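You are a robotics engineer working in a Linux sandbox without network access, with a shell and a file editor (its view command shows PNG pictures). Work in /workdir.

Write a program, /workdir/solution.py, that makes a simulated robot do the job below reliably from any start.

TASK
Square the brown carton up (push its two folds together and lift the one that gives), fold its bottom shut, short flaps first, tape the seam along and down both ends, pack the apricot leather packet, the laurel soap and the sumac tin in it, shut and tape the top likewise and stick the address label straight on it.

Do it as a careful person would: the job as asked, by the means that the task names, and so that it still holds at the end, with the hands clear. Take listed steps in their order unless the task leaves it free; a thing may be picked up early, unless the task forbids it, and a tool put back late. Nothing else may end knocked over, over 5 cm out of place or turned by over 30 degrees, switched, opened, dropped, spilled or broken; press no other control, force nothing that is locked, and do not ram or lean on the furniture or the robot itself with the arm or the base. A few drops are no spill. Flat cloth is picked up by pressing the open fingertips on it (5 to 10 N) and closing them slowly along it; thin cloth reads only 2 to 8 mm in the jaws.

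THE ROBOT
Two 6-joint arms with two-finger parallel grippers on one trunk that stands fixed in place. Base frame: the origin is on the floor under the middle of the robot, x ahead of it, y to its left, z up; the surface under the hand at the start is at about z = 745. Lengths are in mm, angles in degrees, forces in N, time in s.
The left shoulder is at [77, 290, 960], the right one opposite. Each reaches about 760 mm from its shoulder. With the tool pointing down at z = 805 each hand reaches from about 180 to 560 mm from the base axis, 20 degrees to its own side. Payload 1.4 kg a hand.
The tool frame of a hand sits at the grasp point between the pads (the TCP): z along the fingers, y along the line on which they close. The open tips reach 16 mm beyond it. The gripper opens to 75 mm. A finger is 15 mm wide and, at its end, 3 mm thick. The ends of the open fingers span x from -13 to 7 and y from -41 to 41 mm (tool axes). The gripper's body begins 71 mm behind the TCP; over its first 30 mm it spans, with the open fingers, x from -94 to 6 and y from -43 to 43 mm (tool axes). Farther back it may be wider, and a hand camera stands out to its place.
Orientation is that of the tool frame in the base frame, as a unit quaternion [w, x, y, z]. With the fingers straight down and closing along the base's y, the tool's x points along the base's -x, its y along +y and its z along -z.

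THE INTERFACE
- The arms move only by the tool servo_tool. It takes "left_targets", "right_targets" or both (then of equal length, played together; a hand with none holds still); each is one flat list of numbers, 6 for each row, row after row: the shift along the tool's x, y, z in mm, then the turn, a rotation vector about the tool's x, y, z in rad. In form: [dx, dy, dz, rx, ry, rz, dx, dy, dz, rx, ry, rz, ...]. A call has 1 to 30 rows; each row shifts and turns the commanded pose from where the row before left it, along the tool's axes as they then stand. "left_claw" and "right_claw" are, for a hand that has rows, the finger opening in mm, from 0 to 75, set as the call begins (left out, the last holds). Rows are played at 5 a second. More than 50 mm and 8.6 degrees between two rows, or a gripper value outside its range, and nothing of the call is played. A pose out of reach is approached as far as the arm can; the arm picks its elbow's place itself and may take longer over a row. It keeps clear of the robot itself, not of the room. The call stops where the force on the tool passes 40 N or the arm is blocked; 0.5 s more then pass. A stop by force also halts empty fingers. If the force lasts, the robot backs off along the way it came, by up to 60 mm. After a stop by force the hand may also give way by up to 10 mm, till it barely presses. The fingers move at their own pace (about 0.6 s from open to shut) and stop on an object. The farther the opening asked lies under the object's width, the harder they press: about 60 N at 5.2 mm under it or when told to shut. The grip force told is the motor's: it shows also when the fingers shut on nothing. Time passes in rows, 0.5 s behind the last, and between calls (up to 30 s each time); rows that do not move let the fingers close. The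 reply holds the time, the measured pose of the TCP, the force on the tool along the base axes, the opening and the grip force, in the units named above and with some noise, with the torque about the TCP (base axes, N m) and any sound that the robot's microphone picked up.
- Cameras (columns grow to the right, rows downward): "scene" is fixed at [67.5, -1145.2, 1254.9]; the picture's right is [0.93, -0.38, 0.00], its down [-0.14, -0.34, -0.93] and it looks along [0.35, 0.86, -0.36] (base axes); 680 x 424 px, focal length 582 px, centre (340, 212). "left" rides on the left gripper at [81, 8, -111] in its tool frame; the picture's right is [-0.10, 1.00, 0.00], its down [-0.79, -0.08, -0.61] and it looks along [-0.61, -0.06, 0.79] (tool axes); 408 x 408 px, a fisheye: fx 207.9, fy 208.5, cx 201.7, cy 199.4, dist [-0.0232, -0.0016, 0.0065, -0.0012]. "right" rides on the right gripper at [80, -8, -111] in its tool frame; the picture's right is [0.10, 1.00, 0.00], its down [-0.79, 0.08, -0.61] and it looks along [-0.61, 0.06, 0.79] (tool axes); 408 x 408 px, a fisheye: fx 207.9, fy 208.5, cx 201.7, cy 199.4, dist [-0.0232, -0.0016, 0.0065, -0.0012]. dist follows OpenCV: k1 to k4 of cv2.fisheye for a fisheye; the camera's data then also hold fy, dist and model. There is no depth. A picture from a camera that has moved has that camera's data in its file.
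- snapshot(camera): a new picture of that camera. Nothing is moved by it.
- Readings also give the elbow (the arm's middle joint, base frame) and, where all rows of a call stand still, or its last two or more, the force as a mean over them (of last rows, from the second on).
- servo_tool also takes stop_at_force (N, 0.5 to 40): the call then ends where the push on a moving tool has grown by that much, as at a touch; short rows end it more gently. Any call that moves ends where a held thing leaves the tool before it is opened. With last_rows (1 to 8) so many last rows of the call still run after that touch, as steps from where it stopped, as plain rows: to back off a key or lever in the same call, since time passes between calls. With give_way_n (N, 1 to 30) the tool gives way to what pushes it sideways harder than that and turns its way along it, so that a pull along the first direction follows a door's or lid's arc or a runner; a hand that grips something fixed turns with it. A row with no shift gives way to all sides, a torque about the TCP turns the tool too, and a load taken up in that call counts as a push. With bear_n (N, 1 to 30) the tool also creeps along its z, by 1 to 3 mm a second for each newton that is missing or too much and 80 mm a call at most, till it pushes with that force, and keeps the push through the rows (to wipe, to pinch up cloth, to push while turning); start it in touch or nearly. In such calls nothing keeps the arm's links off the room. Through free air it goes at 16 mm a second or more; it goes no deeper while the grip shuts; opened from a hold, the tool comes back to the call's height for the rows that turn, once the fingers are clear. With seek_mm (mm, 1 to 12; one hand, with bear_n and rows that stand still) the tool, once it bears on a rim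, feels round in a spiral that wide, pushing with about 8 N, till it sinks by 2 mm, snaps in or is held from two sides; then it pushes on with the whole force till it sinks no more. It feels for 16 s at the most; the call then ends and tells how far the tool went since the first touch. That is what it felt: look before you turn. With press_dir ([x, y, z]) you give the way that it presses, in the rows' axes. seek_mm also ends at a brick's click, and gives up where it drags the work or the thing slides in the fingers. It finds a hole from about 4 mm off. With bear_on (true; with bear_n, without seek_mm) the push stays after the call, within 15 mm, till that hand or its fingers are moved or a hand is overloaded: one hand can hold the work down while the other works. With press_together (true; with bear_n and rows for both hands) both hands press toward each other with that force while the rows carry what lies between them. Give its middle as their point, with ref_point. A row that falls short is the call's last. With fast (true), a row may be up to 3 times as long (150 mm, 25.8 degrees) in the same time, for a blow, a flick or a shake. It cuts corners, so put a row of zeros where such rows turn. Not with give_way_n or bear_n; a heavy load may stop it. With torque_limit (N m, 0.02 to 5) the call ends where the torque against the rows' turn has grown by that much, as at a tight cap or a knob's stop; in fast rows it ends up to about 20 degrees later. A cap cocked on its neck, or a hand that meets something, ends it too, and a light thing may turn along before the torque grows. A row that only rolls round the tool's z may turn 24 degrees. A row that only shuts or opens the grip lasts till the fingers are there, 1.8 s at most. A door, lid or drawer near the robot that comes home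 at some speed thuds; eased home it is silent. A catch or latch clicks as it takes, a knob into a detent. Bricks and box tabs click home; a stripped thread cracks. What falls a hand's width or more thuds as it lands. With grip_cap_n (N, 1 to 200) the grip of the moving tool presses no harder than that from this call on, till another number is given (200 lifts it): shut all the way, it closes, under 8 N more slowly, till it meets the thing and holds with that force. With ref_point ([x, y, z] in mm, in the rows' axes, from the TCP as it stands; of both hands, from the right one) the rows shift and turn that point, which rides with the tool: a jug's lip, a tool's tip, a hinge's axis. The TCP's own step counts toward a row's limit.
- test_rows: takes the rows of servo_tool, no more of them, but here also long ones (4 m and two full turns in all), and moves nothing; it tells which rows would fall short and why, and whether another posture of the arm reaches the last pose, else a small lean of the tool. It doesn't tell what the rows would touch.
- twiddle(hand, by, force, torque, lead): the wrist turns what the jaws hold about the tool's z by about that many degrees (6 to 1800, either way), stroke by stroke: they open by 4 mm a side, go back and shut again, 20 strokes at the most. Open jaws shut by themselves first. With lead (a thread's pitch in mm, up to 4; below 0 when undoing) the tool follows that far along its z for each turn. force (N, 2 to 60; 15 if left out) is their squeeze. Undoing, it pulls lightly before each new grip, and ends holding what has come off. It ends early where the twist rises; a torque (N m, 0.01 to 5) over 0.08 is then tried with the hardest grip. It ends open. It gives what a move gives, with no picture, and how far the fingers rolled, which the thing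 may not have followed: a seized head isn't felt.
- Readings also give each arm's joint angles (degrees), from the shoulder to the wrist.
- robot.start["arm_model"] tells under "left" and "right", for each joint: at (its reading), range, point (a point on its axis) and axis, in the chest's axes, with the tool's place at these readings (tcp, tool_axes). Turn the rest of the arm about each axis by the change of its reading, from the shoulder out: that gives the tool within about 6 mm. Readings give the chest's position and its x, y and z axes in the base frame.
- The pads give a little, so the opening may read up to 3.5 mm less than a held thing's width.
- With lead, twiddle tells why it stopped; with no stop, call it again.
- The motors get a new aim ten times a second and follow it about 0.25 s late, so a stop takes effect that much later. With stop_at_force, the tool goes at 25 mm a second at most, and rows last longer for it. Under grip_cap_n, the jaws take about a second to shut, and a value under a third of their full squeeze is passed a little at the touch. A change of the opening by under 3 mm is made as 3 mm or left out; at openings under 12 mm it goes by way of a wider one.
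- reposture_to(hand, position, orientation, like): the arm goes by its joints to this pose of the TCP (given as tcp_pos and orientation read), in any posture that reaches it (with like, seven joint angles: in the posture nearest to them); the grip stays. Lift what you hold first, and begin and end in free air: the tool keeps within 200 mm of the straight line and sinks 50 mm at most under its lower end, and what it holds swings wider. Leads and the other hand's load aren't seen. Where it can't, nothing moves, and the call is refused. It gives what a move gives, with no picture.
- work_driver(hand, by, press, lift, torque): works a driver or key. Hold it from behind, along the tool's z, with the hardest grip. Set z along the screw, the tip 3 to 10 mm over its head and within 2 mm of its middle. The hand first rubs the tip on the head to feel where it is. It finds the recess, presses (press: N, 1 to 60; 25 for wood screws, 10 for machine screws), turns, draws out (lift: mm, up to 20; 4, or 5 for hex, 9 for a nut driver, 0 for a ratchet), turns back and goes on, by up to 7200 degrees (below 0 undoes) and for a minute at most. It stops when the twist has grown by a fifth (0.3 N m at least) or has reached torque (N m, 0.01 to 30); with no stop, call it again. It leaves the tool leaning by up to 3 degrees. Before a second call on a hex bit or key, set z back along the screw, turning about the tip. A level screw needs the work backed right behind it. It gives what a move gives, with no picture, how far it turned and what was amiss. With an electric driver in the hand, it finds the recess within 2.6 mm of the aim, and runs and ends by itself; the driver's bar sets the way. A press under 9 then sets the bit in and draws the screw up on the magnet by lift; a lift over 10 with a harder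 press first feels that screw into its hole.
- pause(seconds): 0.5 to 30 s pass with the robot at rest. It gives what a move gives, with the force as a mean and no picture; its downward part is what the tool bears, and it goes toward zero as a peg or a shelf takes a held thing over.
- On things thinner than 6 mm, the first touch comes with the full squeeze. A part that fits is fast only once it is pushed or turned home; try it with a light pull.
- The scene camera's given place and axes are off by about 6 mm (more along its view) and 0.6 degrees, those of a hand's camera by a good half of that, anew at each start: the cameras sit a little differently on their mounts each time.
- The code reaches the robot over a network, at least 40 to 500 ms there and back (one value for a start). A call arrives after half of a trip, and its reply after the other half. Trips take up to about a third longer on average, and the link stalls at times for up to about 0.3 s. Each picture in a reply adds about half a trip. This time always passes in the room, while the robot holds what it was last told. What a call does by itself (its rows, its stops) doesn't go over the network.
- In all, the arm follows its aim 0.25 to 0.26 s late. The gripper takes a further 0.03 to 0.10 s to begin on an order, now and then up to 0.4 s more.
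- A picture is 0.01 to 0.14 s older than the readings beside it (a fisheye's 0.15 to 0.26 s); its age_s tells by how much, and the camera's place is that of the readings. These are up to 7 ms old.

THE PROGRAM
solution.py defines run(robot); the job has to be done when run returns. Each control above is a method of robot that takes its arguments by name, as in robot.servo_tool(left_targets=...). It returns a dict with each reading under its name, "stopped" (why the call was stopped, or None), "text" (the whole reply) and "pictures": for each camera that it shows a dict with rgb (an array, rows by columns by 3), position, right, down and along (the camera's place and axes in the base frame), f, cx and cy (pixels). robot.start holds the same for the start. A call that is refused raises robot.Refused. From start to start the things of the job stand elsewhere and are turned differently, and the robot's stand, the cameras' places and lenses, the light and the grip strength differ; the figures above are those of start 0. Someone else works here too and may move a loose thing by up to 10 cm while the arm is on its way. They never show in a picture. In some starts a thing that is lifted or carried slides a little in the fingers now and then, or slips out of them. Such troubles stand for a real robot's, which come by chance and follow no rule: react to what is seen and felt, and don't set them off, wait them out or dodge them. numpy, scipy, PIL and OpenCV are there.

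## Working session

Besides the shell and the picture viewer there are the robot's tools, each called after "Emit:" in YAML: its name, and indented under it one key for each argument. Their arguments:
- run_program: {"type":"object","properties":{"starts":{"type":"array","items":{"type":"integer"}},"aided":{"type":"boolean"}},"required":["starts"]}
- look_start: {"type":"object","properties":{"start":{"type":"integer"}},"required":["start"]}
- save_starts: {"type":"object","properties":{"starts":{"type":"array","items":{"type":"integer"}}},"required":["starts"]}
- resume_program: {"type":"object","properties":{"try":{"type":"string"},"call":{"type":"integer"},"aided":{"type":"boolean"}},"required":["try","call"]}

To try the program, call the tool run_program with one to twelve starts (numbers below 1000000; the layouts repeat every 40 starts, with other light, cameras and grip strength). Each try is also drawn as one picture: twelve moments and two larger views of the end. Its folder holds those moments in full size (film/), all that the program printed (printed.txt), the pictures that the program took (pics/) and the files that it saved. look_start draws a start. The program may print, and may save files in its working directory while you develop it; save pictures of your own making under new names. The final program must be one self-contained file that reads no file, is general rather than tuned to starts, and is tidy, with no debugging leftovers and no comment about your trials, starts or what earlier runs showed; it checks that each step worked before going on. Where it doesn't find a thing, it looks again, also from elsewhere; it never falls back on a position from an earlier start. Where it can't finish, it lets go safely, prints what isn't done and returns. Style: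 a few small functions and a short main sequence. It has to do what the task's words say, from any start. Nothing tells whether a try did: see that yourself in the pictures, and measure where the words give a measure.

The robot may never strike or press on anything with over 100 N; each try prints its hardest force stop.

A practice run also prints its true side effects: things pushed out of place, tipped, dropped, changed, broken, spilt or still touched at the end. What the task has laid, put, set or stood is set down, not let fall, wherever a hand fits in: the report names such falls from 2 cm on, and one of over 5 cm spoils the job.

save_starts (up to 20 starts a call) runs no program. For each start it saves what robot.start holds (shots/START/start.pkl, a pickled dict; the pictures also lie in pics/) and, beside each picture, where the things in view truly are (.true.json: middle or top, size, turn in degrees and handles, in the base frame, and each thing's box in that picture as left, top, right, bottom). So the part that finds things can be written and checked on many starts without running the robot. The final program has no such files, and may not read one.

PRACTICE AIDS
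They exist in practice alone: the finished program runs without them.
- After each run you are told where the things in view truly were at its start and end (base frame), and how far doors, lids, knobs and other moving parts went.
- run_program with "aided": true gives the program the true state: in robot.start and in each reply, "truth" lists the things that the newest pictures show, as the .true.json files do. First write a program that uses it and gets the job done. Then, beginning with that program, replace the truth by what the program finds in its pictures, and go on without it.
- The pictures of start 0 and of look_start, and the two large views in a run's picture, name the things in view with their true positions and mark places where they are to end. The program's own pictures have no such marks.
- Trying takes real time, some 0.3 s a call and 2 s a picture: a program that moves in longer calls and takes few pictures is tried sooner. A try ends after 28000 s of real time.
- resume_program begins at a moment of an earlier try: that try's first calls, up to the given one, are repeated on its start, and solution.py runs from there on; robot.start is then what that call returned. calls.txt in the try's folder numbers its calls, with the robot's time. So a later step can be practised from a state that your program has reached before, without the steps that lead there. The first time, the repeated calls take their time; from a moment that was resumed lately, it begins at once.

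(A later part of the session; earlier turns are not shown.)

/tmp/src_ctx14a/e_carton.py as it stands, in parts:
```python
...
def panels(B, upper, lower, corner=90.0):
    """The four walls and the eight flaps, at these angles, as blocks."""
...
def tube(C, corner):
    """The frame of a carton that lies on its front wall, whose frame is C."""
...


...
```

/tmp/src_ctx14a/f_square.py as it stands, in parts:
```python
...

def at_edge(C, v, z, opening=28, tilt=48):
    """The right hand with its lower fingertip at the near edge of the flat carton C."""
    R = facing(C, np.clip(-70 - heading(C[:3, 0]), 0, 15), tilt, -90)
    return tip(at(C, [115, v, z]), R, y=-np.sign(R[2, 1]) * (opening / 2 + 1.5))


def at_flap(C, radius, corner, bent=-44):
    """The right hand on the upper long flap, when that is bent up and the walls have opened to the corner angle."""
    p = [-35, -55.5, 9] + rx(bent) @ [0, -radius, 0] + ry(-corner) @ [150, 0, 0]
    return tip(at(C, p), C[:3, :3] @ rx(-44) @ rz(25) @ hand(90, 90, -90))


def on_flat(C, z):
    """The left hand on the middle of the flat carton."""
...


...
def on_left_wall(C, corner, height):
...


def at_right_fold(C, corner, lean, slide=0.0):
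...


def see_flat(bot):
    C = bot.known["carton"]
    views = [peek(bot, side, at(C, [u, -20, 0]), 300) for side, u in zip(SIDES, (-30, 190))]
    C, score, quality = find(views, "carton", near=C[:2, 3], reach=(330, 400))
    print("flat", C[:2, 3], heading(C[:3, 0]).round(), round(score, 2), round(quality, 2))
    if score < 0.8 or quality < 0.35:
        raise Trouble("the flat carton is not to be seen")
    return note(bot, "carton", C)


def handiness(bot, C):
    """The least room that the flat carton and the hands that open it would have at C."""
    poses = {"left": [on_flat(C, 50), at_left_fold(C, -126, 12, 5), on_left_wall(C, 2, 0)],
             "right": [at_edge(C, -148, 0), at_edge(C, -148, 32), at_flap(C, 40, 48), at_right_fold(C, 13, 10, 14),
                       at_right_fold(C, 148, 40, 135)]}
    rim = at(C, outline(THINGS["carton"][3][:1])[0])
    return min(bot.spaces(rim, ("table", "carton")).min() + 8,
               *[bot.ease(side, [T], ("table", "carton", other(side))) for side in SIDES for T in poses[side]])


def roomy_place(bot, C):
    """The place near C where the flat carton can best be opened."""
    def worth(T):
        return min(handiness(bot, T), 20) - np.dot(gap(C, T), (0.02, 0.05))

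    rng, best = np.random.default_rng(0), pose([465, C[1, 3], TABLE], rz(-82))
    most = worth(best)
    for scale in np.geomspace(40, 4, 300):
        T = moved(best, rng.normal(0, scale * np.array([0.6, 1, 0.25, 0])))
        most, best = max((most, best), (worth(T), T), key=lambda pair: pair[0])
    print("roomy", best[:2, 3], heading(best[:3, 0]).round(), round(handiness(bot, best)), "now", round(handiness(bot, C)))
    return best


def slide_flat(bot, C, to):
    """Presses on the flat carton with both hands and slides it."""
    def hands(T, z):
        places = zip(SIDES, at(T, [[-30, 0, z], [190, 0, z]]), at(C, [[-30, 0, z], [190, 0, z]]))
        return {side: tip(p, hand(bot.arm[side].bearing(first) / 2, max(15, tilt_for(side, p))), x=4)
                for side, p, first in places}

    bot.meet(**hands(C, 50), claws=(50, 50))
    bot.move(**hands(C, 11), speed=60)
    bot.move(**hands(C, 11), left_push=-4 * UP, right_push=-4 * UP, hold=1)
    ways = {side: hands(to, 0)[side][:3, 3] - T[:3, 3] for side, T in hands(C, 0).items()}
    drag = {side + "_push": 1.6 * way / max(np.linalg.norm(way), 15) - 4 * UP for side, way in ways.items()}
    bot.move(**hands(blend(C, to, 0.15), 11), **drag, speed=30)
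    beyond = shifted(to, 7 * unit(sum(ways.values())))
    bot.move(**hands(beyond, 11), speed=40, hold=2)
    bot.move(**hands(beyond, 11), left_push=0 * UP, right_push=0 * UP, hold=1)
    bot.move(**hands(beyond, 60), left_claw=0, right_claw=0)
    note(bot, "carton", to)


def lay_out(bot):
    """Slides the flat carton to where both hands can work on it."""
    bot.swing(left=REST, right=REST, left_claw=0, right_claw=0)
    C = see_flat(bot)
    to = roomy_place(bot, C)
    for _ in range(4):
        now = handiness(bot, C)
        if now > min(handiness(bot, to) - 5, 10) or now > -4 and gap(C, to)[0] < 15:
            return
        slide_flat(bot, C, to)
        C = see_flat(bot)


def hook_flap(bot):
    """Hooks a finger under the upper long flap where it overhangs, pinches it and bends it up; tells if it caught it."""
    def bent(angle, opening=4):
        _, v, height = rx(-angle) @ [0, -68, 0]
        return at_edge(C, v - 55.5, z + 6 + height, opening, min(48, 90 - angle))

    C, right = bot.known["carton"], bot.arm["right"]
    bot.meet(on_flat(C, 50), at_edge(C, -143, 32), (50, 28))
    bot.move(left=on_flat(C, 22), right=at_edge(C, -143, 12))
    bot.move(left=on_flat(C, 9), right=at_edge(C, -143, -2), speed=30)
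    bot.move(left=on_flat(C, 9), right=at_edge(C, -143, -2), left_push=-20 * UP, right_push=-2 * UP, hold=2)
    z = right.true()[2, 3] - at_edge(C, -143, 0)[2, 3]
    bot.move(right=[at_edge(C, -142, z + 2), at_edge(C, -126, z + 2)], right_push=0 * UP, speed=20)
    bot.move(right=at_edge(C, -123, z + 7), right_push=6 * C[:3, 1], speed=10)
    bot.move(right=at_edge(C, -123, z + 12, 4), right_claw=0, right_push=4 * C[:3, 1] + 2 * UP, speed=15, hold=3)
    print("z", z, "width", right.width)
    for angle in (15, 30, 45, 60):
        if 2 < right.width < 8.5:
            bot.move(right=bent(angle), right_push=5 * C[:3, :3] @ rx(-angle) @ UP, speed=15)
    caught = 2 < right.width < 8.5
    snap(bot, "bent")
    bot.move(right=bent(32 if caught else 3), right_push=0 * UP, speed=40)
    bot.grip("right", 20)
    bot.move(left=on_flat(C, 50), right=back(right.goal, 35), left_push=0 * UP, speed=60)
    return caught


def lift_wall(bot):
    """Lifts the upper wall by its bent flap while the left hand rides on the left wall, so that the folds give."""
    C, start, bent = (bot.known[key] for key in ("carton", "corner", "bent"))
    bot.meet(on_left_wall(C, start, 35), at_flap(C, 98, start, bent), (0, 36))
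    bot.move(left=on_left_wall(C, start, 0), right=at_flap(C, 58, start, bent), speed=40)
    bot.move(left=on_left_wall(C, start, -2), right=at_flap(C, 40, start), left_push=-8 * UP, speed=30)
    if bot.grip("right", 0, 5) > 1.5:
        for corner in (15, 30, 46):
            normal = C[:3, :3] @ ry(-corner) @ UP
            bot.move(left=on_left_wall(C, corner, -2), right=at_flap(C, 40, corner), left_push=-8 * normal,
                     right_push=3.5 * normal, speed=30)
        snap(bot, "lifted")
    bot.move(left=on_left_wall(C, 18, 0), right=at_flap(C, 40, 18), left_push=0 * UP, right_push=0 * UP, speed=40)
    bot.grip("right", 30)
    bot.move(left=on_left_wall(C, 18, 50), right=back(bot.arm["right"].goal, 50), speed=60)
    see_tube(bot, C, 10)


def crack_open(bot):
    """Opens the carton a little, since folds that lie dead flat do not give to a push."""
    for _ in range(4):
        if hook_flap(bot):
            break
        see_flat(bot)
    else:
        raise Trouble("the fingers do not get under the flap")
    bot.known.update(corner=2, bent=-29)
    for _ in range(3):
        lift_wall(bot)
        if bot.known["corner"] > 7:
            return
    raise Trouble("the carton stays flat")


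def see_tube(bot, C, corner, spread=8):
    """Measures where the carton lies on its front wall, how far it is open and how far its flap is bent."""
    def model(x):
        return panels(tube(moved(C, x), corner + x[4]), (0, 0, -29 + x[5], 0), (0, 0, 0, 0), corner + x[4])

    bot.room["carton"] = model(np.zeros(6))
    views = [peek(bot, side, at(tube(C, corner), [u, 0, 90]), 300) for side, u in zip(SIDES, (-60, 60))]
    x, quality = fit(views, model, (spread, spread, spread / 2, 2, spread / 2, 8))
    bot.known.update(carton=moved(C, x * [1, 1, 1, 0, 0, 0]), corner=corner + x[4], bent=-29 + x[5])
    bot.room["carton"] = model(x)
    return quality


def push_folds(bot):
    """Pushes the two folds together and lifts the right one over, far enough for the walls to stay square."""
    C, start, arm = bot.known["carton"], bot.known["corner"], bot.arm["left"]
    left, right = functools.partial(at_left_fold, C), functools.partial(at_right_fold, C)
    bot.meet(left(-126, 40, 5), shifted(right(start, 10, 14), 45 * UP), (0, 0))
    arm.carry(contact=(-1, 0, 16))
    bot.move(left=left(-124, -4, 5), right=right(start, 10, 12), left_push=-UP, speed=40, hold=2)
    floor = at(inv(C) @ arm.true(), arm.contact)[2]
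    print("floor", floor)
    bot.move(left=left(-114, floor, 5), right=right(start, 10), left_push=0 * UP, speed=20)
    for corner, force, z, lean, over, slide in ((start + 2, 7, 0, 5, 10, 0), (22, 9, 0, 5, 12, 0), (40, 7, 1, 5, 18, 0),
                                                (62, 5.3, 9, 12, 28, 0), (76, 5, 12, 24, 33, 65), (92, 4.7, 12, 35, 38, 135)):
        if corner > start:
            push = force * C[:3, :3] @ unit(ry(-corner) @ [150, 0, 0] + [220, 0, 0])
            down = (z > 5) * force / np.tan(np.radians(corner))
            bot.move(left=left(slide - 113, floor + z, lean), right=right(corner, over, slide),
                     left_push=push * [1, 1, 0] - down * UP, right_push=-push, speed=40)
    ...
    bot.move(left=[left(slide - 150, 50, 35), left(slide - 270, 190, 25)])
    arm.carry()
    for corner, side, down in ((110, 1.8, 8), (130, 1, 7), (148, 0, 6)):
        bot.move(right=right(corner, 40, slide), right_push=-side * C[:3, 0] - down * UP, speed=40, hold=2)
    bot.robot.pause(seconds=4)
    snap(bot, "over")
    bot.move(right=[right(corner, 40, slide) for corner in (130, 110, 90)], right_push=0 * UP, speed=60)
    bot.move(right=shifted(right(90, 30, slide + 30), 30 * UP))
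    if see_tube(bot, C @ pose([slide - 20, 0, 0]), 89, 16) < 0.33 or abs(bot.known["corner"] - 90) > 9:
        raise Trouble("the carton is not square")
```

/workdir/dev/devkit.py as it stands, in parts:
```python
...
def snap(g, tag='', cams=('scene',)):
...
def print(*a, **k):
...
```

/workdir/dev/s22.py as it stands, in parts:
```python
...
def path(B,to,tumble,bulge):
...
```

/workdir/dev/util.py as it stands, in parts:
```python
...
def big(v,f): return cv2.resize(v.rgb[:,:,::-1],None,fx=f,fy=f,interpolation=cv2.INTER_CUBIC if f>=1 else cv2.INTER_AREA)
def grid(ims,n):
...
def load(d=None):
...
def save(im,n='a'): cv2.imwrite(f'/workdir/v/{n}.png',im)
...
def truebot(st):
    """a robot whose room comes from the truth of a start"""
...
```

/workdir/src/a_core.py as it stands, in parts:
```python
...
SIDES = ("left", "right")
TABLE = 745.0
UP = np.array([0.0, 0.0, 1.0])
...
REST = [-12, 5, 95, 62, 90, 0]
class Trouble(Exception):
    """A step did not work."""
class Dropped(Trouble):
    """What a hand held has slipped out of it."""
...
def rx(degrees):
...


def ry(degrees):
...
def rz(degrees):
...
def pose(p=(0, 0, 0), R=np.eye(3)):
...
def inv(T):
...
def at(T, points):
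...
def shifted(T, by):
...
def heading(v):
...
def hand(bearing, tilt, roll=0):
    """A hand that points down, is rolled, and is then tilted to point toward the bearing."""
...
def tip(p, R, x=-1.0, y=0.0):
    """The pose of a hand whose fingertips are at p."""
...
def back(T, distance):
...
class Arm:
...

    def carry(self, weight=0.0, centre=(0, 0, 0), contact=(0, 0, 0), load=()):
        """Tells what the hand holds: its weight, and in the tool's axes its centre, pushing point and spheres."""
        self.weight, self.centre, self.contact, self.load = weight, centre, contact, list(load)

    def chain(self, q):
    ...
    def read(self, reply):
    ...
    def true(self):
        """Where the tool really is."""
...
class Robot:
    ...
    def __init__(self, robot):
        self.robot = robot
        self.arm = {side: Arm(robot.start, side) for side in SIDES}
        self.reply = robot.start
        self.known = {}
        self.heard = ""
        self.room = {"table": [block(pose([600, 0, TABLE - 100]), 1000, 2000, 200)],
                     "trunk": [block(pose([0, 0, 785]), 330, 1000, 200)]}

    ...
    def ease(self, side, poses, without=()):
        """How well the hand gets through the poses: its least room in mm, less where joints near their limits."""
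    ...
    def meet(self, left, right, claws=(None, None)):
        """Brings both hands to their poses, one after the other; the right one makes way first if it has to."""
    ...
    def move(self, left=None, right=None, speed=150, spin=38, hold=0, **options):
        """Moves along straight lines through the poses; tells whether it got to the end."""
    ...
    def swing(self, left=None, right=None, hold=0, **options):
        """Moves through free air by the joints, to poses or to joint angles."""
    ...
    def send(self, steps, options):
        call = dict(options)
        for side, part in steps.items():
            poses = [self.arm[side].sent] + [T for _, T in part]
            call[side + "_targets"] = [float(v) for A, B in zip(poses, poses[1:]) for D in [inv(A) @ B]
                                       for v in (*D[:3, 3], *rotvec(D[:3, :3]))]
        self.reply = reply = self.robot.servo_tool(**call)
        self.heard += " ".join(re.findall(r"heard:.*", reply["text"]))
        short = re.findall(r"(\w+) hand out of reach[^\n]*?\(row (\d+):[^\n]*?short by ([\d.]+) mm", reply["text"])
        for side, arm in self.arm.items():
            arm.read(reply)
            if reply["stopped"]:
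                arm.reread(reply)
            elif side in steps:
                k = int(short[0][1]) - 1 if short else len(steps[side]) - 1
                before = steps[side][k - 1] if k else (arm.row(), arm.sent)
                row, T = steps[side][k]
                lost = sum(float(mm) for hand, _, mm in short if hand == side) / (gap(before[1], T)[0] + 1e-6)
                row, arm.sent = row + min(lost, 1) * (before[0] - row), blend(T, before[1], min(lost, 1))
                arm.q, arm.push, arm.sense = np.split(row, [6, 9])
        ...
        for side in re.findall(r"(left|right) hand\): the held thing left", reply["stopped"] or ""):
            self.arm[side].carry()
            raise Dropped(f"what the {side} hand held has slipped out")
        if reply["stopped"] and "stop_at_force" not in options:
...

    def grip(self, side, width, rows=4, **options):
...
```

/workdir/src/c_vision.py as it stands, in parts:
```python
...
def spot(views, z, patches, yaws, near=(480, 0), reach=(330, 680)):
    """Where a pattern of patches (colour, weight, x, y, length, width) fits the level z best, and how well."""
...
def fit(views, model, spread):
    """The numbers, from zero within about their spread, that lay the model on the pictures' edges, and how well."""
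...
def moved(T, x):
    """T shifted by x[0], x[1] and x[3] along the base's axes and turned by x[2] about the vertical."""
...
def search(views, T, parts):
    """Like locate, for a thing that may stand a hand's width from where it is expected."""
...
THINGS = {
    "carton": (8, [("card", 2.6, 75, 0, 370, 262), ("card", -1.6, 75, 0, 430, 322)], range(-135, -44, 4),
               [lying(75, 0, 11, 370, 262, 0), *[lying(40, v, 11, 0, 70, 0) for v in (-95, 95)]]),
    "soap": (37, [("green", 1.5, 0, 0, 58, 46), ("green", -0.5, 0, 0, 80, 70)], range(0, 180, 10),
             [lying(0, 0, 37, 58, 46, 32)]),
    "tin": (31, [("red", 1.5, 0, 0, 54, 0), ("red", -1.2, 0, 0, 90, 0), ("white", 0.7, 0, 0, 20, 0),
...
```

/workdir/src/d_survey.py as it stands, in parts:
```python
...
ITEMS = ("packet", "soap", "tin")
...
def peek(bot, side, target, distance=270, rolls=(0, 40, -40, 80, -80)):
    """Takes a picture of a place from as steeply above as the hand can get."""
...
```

```bash
cd /workdir; ls runs | tail -12; grep -n "TROUBLE" -B12 runs/082_start18/dev.txt | cut -c1-220 | tail -22; python3 - <<'E'
import sys; sys.path.insert(0,'dev')
from util import *
for st in (14,8,9,37):
    g=truebot(st); G=g.known['gun']
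    print(st,G[:2,3],heading(G[:3,0]).round(),{n:at(inv(G),g.known[n][:3,3])[:2].round() for n in ('soap','tin')})
E
```

```text
082_start0
082_start12
082_start13
082_start14
082_start18
082_start2
082_start23
082_start3
082_start31
082_start7
083_start14
083_start2
49-11:0/-4 26:3/-4 41:4/-4 55:-3/-3 70:-5/-3 85:-6/-4 90:-3/-4 90:-3/-4 211 free l [395. -91. 942.] e[ 2. -0. -0.] a0 P[ 0.2 -0.5 -0.7] w3 r [ 385. -103. 1026.] e[-0. -1. -2.] a0 P[-0.3 -0.1  0.2] w50
50-     B92 Bt1 C[ 415 -139  876]y13t90 Fb53 Ft0 L88 Lb96 R88
51--15:-11/3 0:-20/6 15:-9/-6 30:-1/-15 45:3/-15 60:-2/-14 75:-2/-14 90:-3/-11 90:-2/-8 229 free l [ 377.  -41. 1027.] e[ 2.  1. -1.] a0 P[ 0.1 -0.5 -0.5] w50 r [ 408. -150.  925.] e[-1.  0. -0.] a0 P[-0.3 -0.4  0.8] w70
52-     B93 Bb53 C[ 411 -143  876]y13t90 Ft2 L87 R87
53-      fit [233, 235, 237, 239] [-4.7 -1.8  0.1 -0.4  0.9 -0.3  0.4  1.5  0.2] 0.41
54-0.41397020231835624 [99.3 95.2 55.5 54.2] 88.54866615781548
55-checkpoint fold_bottom at call 239
56-239  l [ 324.   15. 1108.] e[0. 3. 2.] a0 P[-0.4 -0.2  0.7] w50 r [ 301. -127. 1104.] e[-0. -1. -3.] a1 P[-0.  -0.1  0.3] w70
57-     Bt-1
58-      fit [241, 243] [-3.5  2.7  2.5  1.1] 0.6
59-gun [ 480.7 -423.3  746.1] -2.0 1.37 0.6
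60-  call 252 STOP stopped in row 9 (right hand): the held thing left the tool; the commanded pose is now the measured one
61:TROUBLE what the right hand held has slipped out ['tape_bottom', 'take_gun', 'lift_gun', 'move', 'play', '<genexpr>', '_spy_send', 'send']
14 [ 426.4 -487.8] -4.0 {'soap': array([-87., 120.]), 'tin': array([ 13., 123.])}
8 [ 336.6 -410.4] -157.0 {'soap': array([-86., 122.]), 'tin': array([ 15., 123.])}
9 [ 477.8 -242.2] 178.0 {'soap': array([-87., 121.]), 'tin': array([ 14., 122.])}
37 [ 409.7 -126. ] -175.0 {'soap': array([-86., 121.]), 'tin': array([ 14., 123.])}
```

```bash
cd /workdir/dev; cat > s42.py <<'E'
from util import *
for st in (2,12,13,14,31):
    V,arms,_=load(f'082_start{st}')
    ck=pickle.load(open(f'/workdir/runs/082_start{st}/ck_pack.pkl','rb')); n=ck['n']; B=ck['known']['box']
    W=[v for v in V if v.arm and v.n<=n][-4:]
    out=[]
    for name in ITEMS:
        z,patches,yaws,parts=THINGS[name]
        s,T=spot(W,TABLE+z+2,patches,yaws,near=B[:2,3],reach=(190,190))
        out.append(f"{name} {s:.2f} {at(inv(B),T[:3,3])[:2].round()}")
    O=[v for v in V if v.arm and getattr(v,'tag','')=='out']
    for name,v in zip(ITEMS,O):
        z,patches,yaws,parts=THINGS[name]
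        s,T=spot([v],TABLE+z+2,patches,yaws,near=B[:2,3],reach=(190,190))
        out.append(f"| {name} {s:.2f} {at(inv(B),T[:3,3])[:2].round()}")
    print(st,*out)
    if st==2: save(grid([big(v,.8) for v in W+O],4))
E
python3 s42.py
```

```text
2 packet 0.28 [  87. -195.] soap 0.00 [-232. -135.] tin 0.47 [60. 32.] | packet 0.66 [ -3. -34.] | soap 1.19 [ 2. 31.] | tin 0.71 [60. 32.]
12 packet 0.54 [  91. -196.] soap 0.00 [-232. -136.] tin 0.53 [59. 28.] | packet 0.59 [ 11. -46.] | soap 1.16 [ 2. 31.] | tin 0.80 [59. 28.]
13 packet 0.44 [ 120. -185.] soap 0.00 [-231. -138.] tin 0.50 [56. 33.] | packet 0.65 [ -3. -34.] | soap 1.19 [-6. 33.] | tin 0.70 [56. 33.]
14 packet 0.51 [ -1. -31.] soap 0.01 [-38. -30.] tin 0.57 [59. 33.] | packet 0.63 [ -2. -34.] | soap 1.19 [ 2. 34.] | tin 0.74 [59. 33.]
31 packet 0.37 [  90. -193.] soap 0.00 [-230. -139.] tin 0.45 [59. 29.] | packet 0.58 [ -6. -33.] | soap 1.19 [ 1. 31.] | tin 0.63 [59. 29.]
```

```bash
cd /workdir/dev; tail -4 ../runs/082_start18/dev.txt | cut -c1-250; tail -6 ../runs/082_start18/calls.txt | cut -c1-250; cat > s42.py <<'E'
from util import *
V,arms,L=load('082_start18')
for e in L[-6:]:
    print(e[0],e[1],e[2].get('time'),e[2].get('right_tcp_pos'),e[2].get('right_grip_width'),[ (t['name'],t.get('centre'),t.get('yaw'),t.get('tilt')) for t in e[2].get('truth') or [] if 'gun' in t['name']])
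save(grid([big(V[-2],1.2),big(V[-1],1.2)],2))
E
python3 s42.py
```

```text
  call 252 STOP stopped in row 9 (right hand): the held thing left the tool; the commanded pose is now the measured one
TROUBLE what the right hand held has slipped out ['tape_bottom', 'take_gun', 'lift_gun', 'move', 'play', '<genexpr>', '_spy_send', 'send']
253 trouble l [ 323.   15. 1108.] e[0. 0. 0.] a0 P[0. 0. 0.] w50 r [ 418. -455.  883.] e[0. 0. 0.] a0 P[0. 0. 0.] w0
     e gun[ 452 -446  779]y6t0
248 530.3 s servo_tool
249 532.1 s servo_tool
250 534.3 s servo_tool
251 534.5 s snapshot
252 537.4 s servo_tool
253 537.5 s snapshot
248 servo_tool 530.3 [409.4, -451.8, 812.4] 50.5 [('red tape gun', [458.0, -429.0, 779.0], -2.0, 0), ('tape gun tray', [461.0, -385.0, 751.0], -92.0, 0)]
249 servo_tool 532.1 [407.8, -450.2, 774.1] 50.5 [('red tape gun', [458.0, -429.0, 779.0], -2.0, 0), ('tape gun tray', [461.0, -385.0, 751.0], -92.0, 0)]
250 servo_tool 534.3 [407.6, -450.2, 774.0] 21.9 [('red tape gun', [458.0, -428.0, 779.0], -2.0, 0), ('tape gun tray', [461.0, -385.0, 751.0], -92.0, 0)]
251 snapshot None None None [('red tape gun', [458.0, -428.0, 779.0], -2.0, 0), ('tape gun tray', [461.0, -385.0, 751.0], -92.0, 0)]
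252 servo_tool 537.4 [430.0, -456.6, 892.3] 0.0 [('red tape gun', [452.0, -446.0, 779.0], 6.0, 0), ('tape gun tray', [461.0, -385.0, 751.0], -92.0, 0)]
253 snapshot None None None [('red tape gun', [452.0, -446.0, 779.0], 6.0, 0), ('tape gun tray', [461.0, -385.0, 751.0], -92.0, 0)]
```

View /workdir/v/a.png

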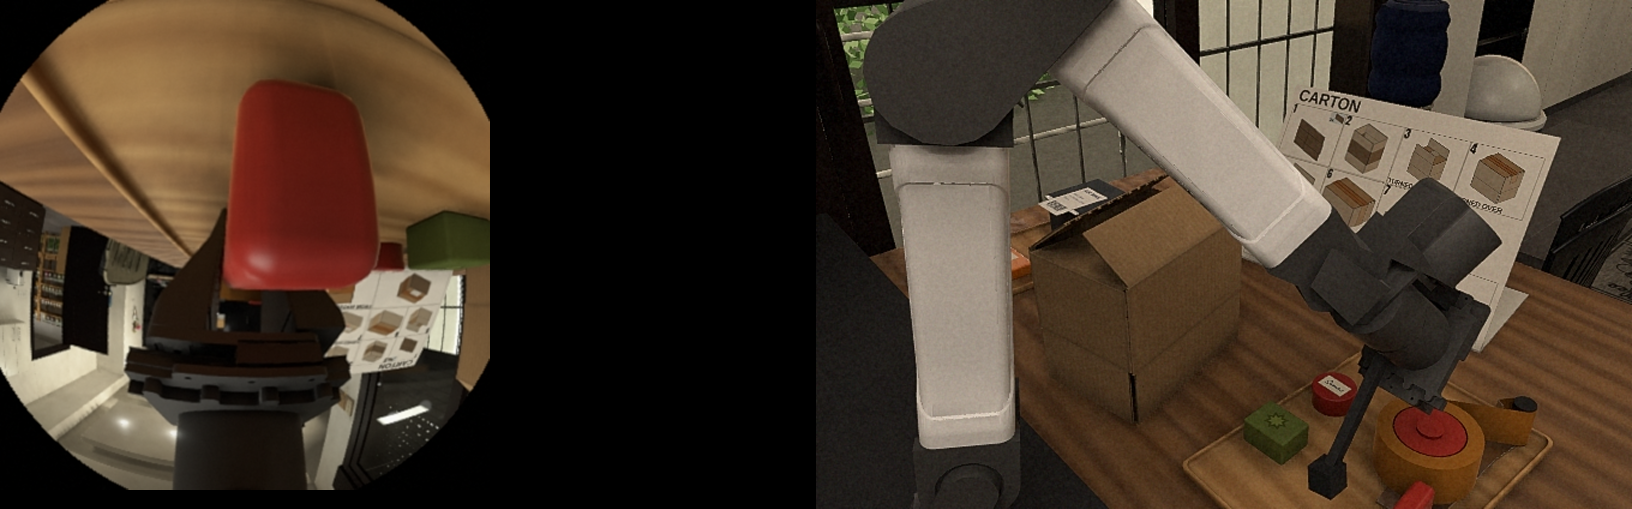

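```bash
cd /workdir; python3 - <<'E'
import re
def sub(path, *pairs):
    t=open(path).read()
    for a,b in pairs:
        assert t.count(a)==1,(path,a,t.count(a))
        t=t.replace(a,b)
    open(path,'w').write(t)

sub('src/a_core.py',
('''        self.known = {}
        self.heard = ""
''','''        self.known, self.heard, self.tries = {}, "", 0
'''),
('''    def carry(self, weight=0.0, centre=(0, 0, 0), contact=(0, 0, 0), load=()):
        """Tells what the hand holds: its weight, and in the tool's axes its centre, pushing point and spheres."""
        self.weight, self.centre, self.contact, self.load = weight, centre, contact, list(load)
''','''    def carry(self, thing=None, weight=0.0, centre=(0, 0, 0), contact=(0, 0, 0), load=()):
        """Tells what the hand holds: its weight, and in the tool's axes its centre, pushing point and spheres."""
        self.thing, self.weight, self.centre, self.contact, self.load = thing, weight, centre, contact, list(load)
'''),
('''            self.arm[side].carry()
            raise Dropped(f"what the {side} hand held has slipped out")''',
'''            self.arm[side].carry()
            raise Dropped(f"what the {side} hand held has slipped out")'''),
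)

sub('src/f_square.py',
('''def at_edge(C, v, z, opening=28, tilt=48):''','''def at_edge(C, tilt, v, z, opening=28):'''),
('''def at_flap(C, radius, corner, bent=-44):
    """The right hand on the upper long flap, when that is bent up and the walls have opened to the corner angle."""
    p = [-35, -55.5, 9] + rx(bent) @ [0, -radius, 0] + ry(-corner) @ [150, 0, 0]
    return tip(at(C, p), C[:3, :3] @ rx(-44) @ rz(25) @ hand(90, 90, -90))
''','''def at_flap(C, dip, radius, corner, bent=None):
    """The right hand on the upper long flap, when that is bent up and the walls have opened to the corner angle."""
    p = [-35, -55.5, 9] + rx(bent or -dip) @ [0, -radius, 0] + ry(-corner) @ [150, 0, 0]
    return tip(at(C, p), C[:3, :3] @ rx(-dip) @ rz(25) @ hand(90, 90, -90))
'''),
('''    print("flat", C''','''    dbg("flat", C'''),
('''             "right": [at_edge(C, -148, 0), at_edge(C, -148, 32), at_flap(C, 40, 48), at_right_fold(C, 13, 10, 14),
                       at_right_fold(C, 148, 40, 135)]}''',
'''             "right": [at_edge(C, 44, -145, 0), at_edge(C, 44, -145, 32), at_flap(C, 48, 98, 2, -29),
                       at_flap(C, 48, 40, 48), at_right_fold(C, 13, 10, 14), at_right_fold(C, 148, 40, 135)]}'''),
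('''("table", "carton")).min() + 8,''','''("table", "carton")).min() + 4,'''),
('''    print("roomy",''','''    dbg("roomy",'''),
('''beyond = shifted(to, 7 * unit''','''beyond = shifted(to, 12 * unit'''),
('''    """Slides the flat carton to where both hands can work on it."""
    bot.swing(left=REST, right=REST, left_claw=0, right_claw=0)
''','''    """Slides the flat carton to where both hands can work on it."""
    bot.meet(REST, REST, (0, 0))
'''),
('''def hook_flap(bot):
    """Hooks a finger under the upper long flap where it overhangs, pinches it and bends it up; tells if it caught it."""
    def bent(angle, opening=4):
        _, v, height = rx(-angle) @ [0, -68, 0]
        return at_edge(C, v - 55.5, z + 6 + height, opening, min(48, 90 - angle))

    C, right = bot.known["carton"], bot.arm["right"]
    bot.meet(on_flat(C, 50), at_edge(C, -143, 32), (50, 28))
    bot.move(left=on_flat(C, 22), right=at_edge(C, -143, 12))
    bot.move(left=on_flat(C, 9), right=at_edge(C, -143, -2), speed=30)
    bot.move(left=on_flat(C, 9), right=at_edge(C, -143, -2), left_push=-20 * UP, right_push=-2 * UP, hold=2)
    z = right.true()[2, 3] - at_edge(C, -143, 0)[2, 3]
    bot.move(right=[at_edge(C, -142, z + 2), at_edge(C, -126, z + 2)], right_push=0 * UP, speed=20)
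    bot.move(right=at_edge(C, -123, z + 7), right_push=6 * C[:3, 1], speed=10)
    bot.move(right=at_edge(C, -123, z + 12, 4), right_claw=0, right_push=4 * C[:3, 1] + 2 * UP, speed=15, hold=3)
    print("z", z, "width", right.width)
''','''def easiest(bot, angles, poses):
    """The first of the angles at which the right hand gets through its poses with ease, else the best."""
    return max(angles, key=lambda angle: min(bot.ease("right", poses(angle), ("table", "carton", "left")), 6))


def hook_flap(bot):
    """Hooks a finger under the upper long flap where it overhangs, pinches it and bends it up."""
    def bent(angle):
        _, v, height = rx(-angle) @ [0, -68, 0]
        return at_edge(C, min(tilt, 90 - angle), v - 55.5, z + 6 + height, 4)

    C, right = see_flat(bot) if bot.tries else bot.known["carton"], bot.arm["right"]
    tilt = easiest(bot, (48, 44, 40, 36), lambda tilt: [at_edge(C, tilt, -143, z) for z in (32, -2)])
    edge = functools.partial(at_edge, C, tilt)
    bot.meet(on_flat(C, 50), edge(-143, 32), (50, 28))
    bot.move(left=on_flat(C, 22), right=edge(-143, 12))
    bot.move(left=on_flat(C, 9), right=edge(-143, -2), speed=30)
    bot.move(left=on_flat(C, 9), right=edge(-143, -2), left_push=-20 * UP, right_push=-2 * UP, hold=2)
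    z = right.true()[2, 3] - edge(-143, 0)[2, 3]
    bot.move(right=[edge(-142, z + 2), edge(-126, z + 2)], right_push=0 * UP, speed=20)
    bot.move(right=edge(-123, z + 7), right_push=6 * C[:3, 1], speed=10)
    bot.move(right=edge(-123, z + 12, 4), right_claw=0, right_push=4 * C[:3, 1] + 2 * UP, speed=15, hold=3)
    dbg("tilt", tilt, "z", z, "width", right.width)
'''),
('''    bot.move(left=on_flat(C, 50), right=back(right.goal, 35), left_push=0 * UP, speed=60)
    return caught
''','''    bot.move(left=on_flat(C, 50), right=back(right.goal, 35), left_push=0 * UP, speed=60)
    if not caught:
        raise Trouble("the fingers do not get under the flap")
    bot.known.update(corner=2, bent=-29)
'''),
('''    C, start, bent = (bot.known[key] for key in ("carton", "corner", "bent"))
    bot.meet(on_left_wall(C, start, 35), at_flap(C, 98, start, bent), (0, 36))
    bot.move(left=on_left_wall(C, start, 0), right=at_flap(C, 58, start, bent), speed=40)
    bot.move(left=on_left_wall(C, start, -2), right=at_flap(C, 40, start), left_push=-8 * UP, speed=30)
''','''    C, start, bent = (bot.known[key] for key in ("carton", "corner", "bent"))
    if start > 7:
        return
    dip = easiest(bot, (44, 48, 52, 56), lambda dip: [at_flap(C, dip, 98, start, bent), at_flap(C, dip, 40, 46)])
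    left, right = functools.partial(on_left_wall, C), functools.partial(at_flap, C, dip)
    bot.meet(left(start, 35), right(98, start, bent), (0, 36))
    bot.move(left=left(start, 0), right=right(58, start, bent), speed=40)
    bot.move(left=left(start, -2), right=right(40, start), left_push=-8 * UP, speed=30)
'''),
('''            bot.move(left=on_left_wall(C, corner, -2), right=at_flap(C, 40, corner), left_push=-8 * normal,
                     right_push=3.5 * normal, speed=30)
        snap(bot, "lifted")
    bot.move(left=on_left_wall(C, 18, 0), right=at_flap(C, 40, 18), left_push=0 * UP, right_push=0 * UP, speed=40)
    bot.grip("right", 30)
    bot.move(left=on_left_wall(C, 18, 50), right=back(bot.arm["right"].goal, 50), speed=60)
    see_tube(bot, C, 10)


def crack_open(bot):
    """Opens the carton a little, since folds that lie dead flat do not give to a push."""
    for _ in range(4):
        if hook_flap(bot):
            break
        see_flat(bot)
    else:
        raise Trouble("the fingers do not get under the flap")
    bot.known.update(corner=2, bent=-29)
    for _ in range(3):
        lift_wall(bot)
        if bot.known["corner"] > 7:
            return
    raise Trouble("the carton stays flat")


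def see_tube(bot, C, corner, spread=8):
    """Measures where the carton lies on its front wall, how far it is open and how far its flap is bent."""
    def model(x):
        return panels(tube(moved(C, x), corner + x[4]), (0, 0, -29 + x[5], 0), (0, 0, 0, 0), corner + x[4])

    bot.room["carton"] = model(np.zeros(6))
    views = [peek(bot, side, at(tube(C, corner), [u, 0, 90]), 300) for side, u in zip(SIDES, (-60, 60))]
    x, quality = fit(views, model, (spread, spread, spread / 2, 2, spread / 2, 8))
    bot.known.update(carton=moved(C, x * [1, 1, 1, 0, 0, 0]), corner=corner + x[4], bent=-29 + x[5])
    bot.room["carton"] = model(x)
    return quality
''','''            bot.move(left=left(corner, -2), right=right(40, corner), left_push=-8 * normal, right_push=3.5 * normal,
                     speed=30)
        snap(bot, "lifted")
    bot.move(left=left(18, 0), right=right(40, 18), left_push=0 * UP, right_push=0 * UP, speed=40)
    bot.grip("right", 30)
    bot.move(left=left(18, 50), right=back(bot.arm["right"].goal, 50), speed=60)
    note_tube(bot, C, 10)
    see_tube(bot)
    if bot.known["corner"] <= 7:
        raise Trouble("the carton stays flat")


def tube_parts(C, corner, bent):
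    return panels(tube(C, corner), (0, 0, bent, 0), (0, 0, 0, 0), corner)


def note_tube(bot, C, corner, bent=None):
    bot.known.update(carton=C, corner=corner, bent=bent or bot.known["bent"])
    bot.room["carton"] = tube_parts(C, corner, bot.known["bent"])


def see_tube(bot, spread=8):
    """Measures where the carton lies on its front wall, how far it is open and how far its flap is bent."""
    def measure(C, corner):
        x, quality = fit(views, lambda x: tube_parts(moved(C, x), corner + x[4], bent + x[5]),
                         (spread, spread, spread / 2, 2, spread / 2, 8))
        return quality, moved(C, x * [1, 1, 1, 0, 0, 0]), corner + x[4], bent + x[5]

    C, corner, bent = (bot.known[key] for key in ("carton", "corner", "bent"))
    views = [peek(bot, side, at(tube(C, corner), [u, 0, 90]), 300) for side, u in zip(SIDES, (-60, 60))]
    best = measure(C, corner)
    for guess in (corner, 10, 30, 55, 85):
        if best[0] < 0.36:
            found = measure(search(views, C, tube_parts(np.eye(4), guess, bent))[0], guess)
            best = max(best, found, key=lambda result: result[0])
    if best[0] < 0.3:
        raise Trouble("the carton is not to be seen")
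    note_tube(bot, *best[1:])
'''),
('''    bot.meet(left(-126, 40, 5), shifted(right(start, 10, 14), 45 * UP), (0, 0))''',
'''    if abs(start - 90) < 9:
        return
    bot.meet(left(-126, 40, 5), shifted(right(start, 10, 14), 45 * UP), (0, 0))'''),
('''    print("floor", floor)''','''    dbg("floor", floor)'''),
('''    if see_tube(bot, C @ pose([slide - 20, 0, 0]), 89, 16) < 0.33 or abs(bot.known["corner"] - 90) > 9:
        raise Trouble("the carton is not square")''',
'''    note_tube(bot, C @ pose([slide - 20, 0, 0]), 89)
    see_tube(bot, 16)
    if abs(bot.known["corner"] - 90) >= 9:
        raise Trouble("the carton is not square")'''),
)
E
grep -h "fit \[" runs/082_*/dev.txt | awk '{print NF, $NF}' | sort | uniq -c | sort -k2,2n -k3,3n | awk '{printf "%s:%s(%s) ", $2,$3,$1}' ; echo; grep -B3 "checkpoint crack_open\|checkpoint push_folds" runs/082_*/dev.txt | grep "fit \[" | cut -c1-120
```

```text
7:0.5(1) 7:0.57(2) 7:0.59(1) 7:0.66(1) 7:0.68(1) 7:0.7(1) 7:0.73(2) 7:0.74(1) 8:0.49(2) 8:0.51(2) 8:0.52(1) 8:0.53(2) 8:0.54(1) 8:0.56(3) 8:0.57(2) 8:0.58(2) 8:0.59(1) 8:0.6(1) 8:0.61(2) 8:0.62(2) 8:0.63(1) 8:0.64(2) 8:0.65(2) 8:0.66(1) 8:0.69(1) 9:0.38(1) 9:0.47(1) 9:0.48(3) 9:0.5(3) 9:0.51(4) 9:0.52(3) 9:0.53(3) 9:0.54(3) 9:0.57(1) 9:0.59(2) 9:0.6(1) 9:0.61(1) 9:0.62(1) 9:0.63(1) 9:0.66(1) 9:0.67(2) 9:0.68(2) 10:0.43(1) 10:0.47(1) 11:0.4(1) 11:0.44(1) 11:0.45(3) 11:0.47(3) 11:0.48(1) 11:0.49(2) 11:0.52(1) 12:0.49(2) 15:0.38(1) 15:0.39(2) 15:0.4(3) 15:0.41(3) 15:0.42(2) 15:0.43(4) 15:0.45(3) 15:0.47(2) 15:0.48(2) 16:0.37(1) 16:0.4(1) 16:0.46(1) 16:0.48(3) 16:0.51(1) 
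runs/082_start12/dev.txt-      fit [76, 78] [1.6 8.6 2.2 0.3 0.3 0.6] 0.43
runs/082_start12/dev.txt-      fit [106, 108] [ 5.3 14.3  1.4 -1.2  2.2 -0.8] 0.47
runs/082_start13/dev.txt-      fit [90, 92] [ 5.3  0.7  2.1 -1.1  2.8  2. ] 0.49
runs/082_start13/dev.txt-      fit [120, 122] [ 3.4  4.6  2.6 -2.2  2.3 -0.3] 0.47
runs/082_start14/dev.txt-      fit [90, 92] [ 2.8  0.8  2.3 -1.   5.5  1.1] 0.45
runs/082_start14/dev.txt-      fit [120, 122] [ 4.3 13.9  3.2 -2.2  1.4 -2.3] 0.48
runs/082_start18/dev.txt-      fit [90, 92] [ 1.3  4.6  4.  -1.   0.7  2.3] 0.47
runs/082_start18/dev.txt-      fit [120, 122] [ 3.3  7.3  1.6 -2.3  3.4 -0.1] 0.45
runs/082_start2/dev.txt-      fit [90, 92] [ 4.8 -1.6  2.7 -0.9  7.2  0.7] 0.49
runs/082_start2/dev.txt-      fit [120, 122] [ 7.3  8.9  3.1 -2.8  3.4 -0.8] 0.52
runs/082_start3/dev.txt-      fit [105, 107] [10.5 -6.3  3.2  2.8  4.1  8.1] 0.47
runs/082_start3/dev.txt-      fit [135, 137] [ 1.4 12.9  0.2  1.   2.8  6.2] 0.45
runs/082_start31/dev.txt-      fit [92, 94] [ 3.4  4.3  3.9 -2.3  0.4  2.3] 0.49
runs/082_start31/dev.txt-      fit [122, 124] [ 7.4 10.5  1.3 -3.   2.4 -0. ] 0.49
runs/082_start7/dev.txt-      fit [91, 93] [ 3.8  2.1  1.2 -1.3  1.   2.3] 0.4
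runs/082_start7/dev.txt-      fit [123, 125] [ 5.7  4.1  1.3 -3.   4.6  0.1] 0.44
```

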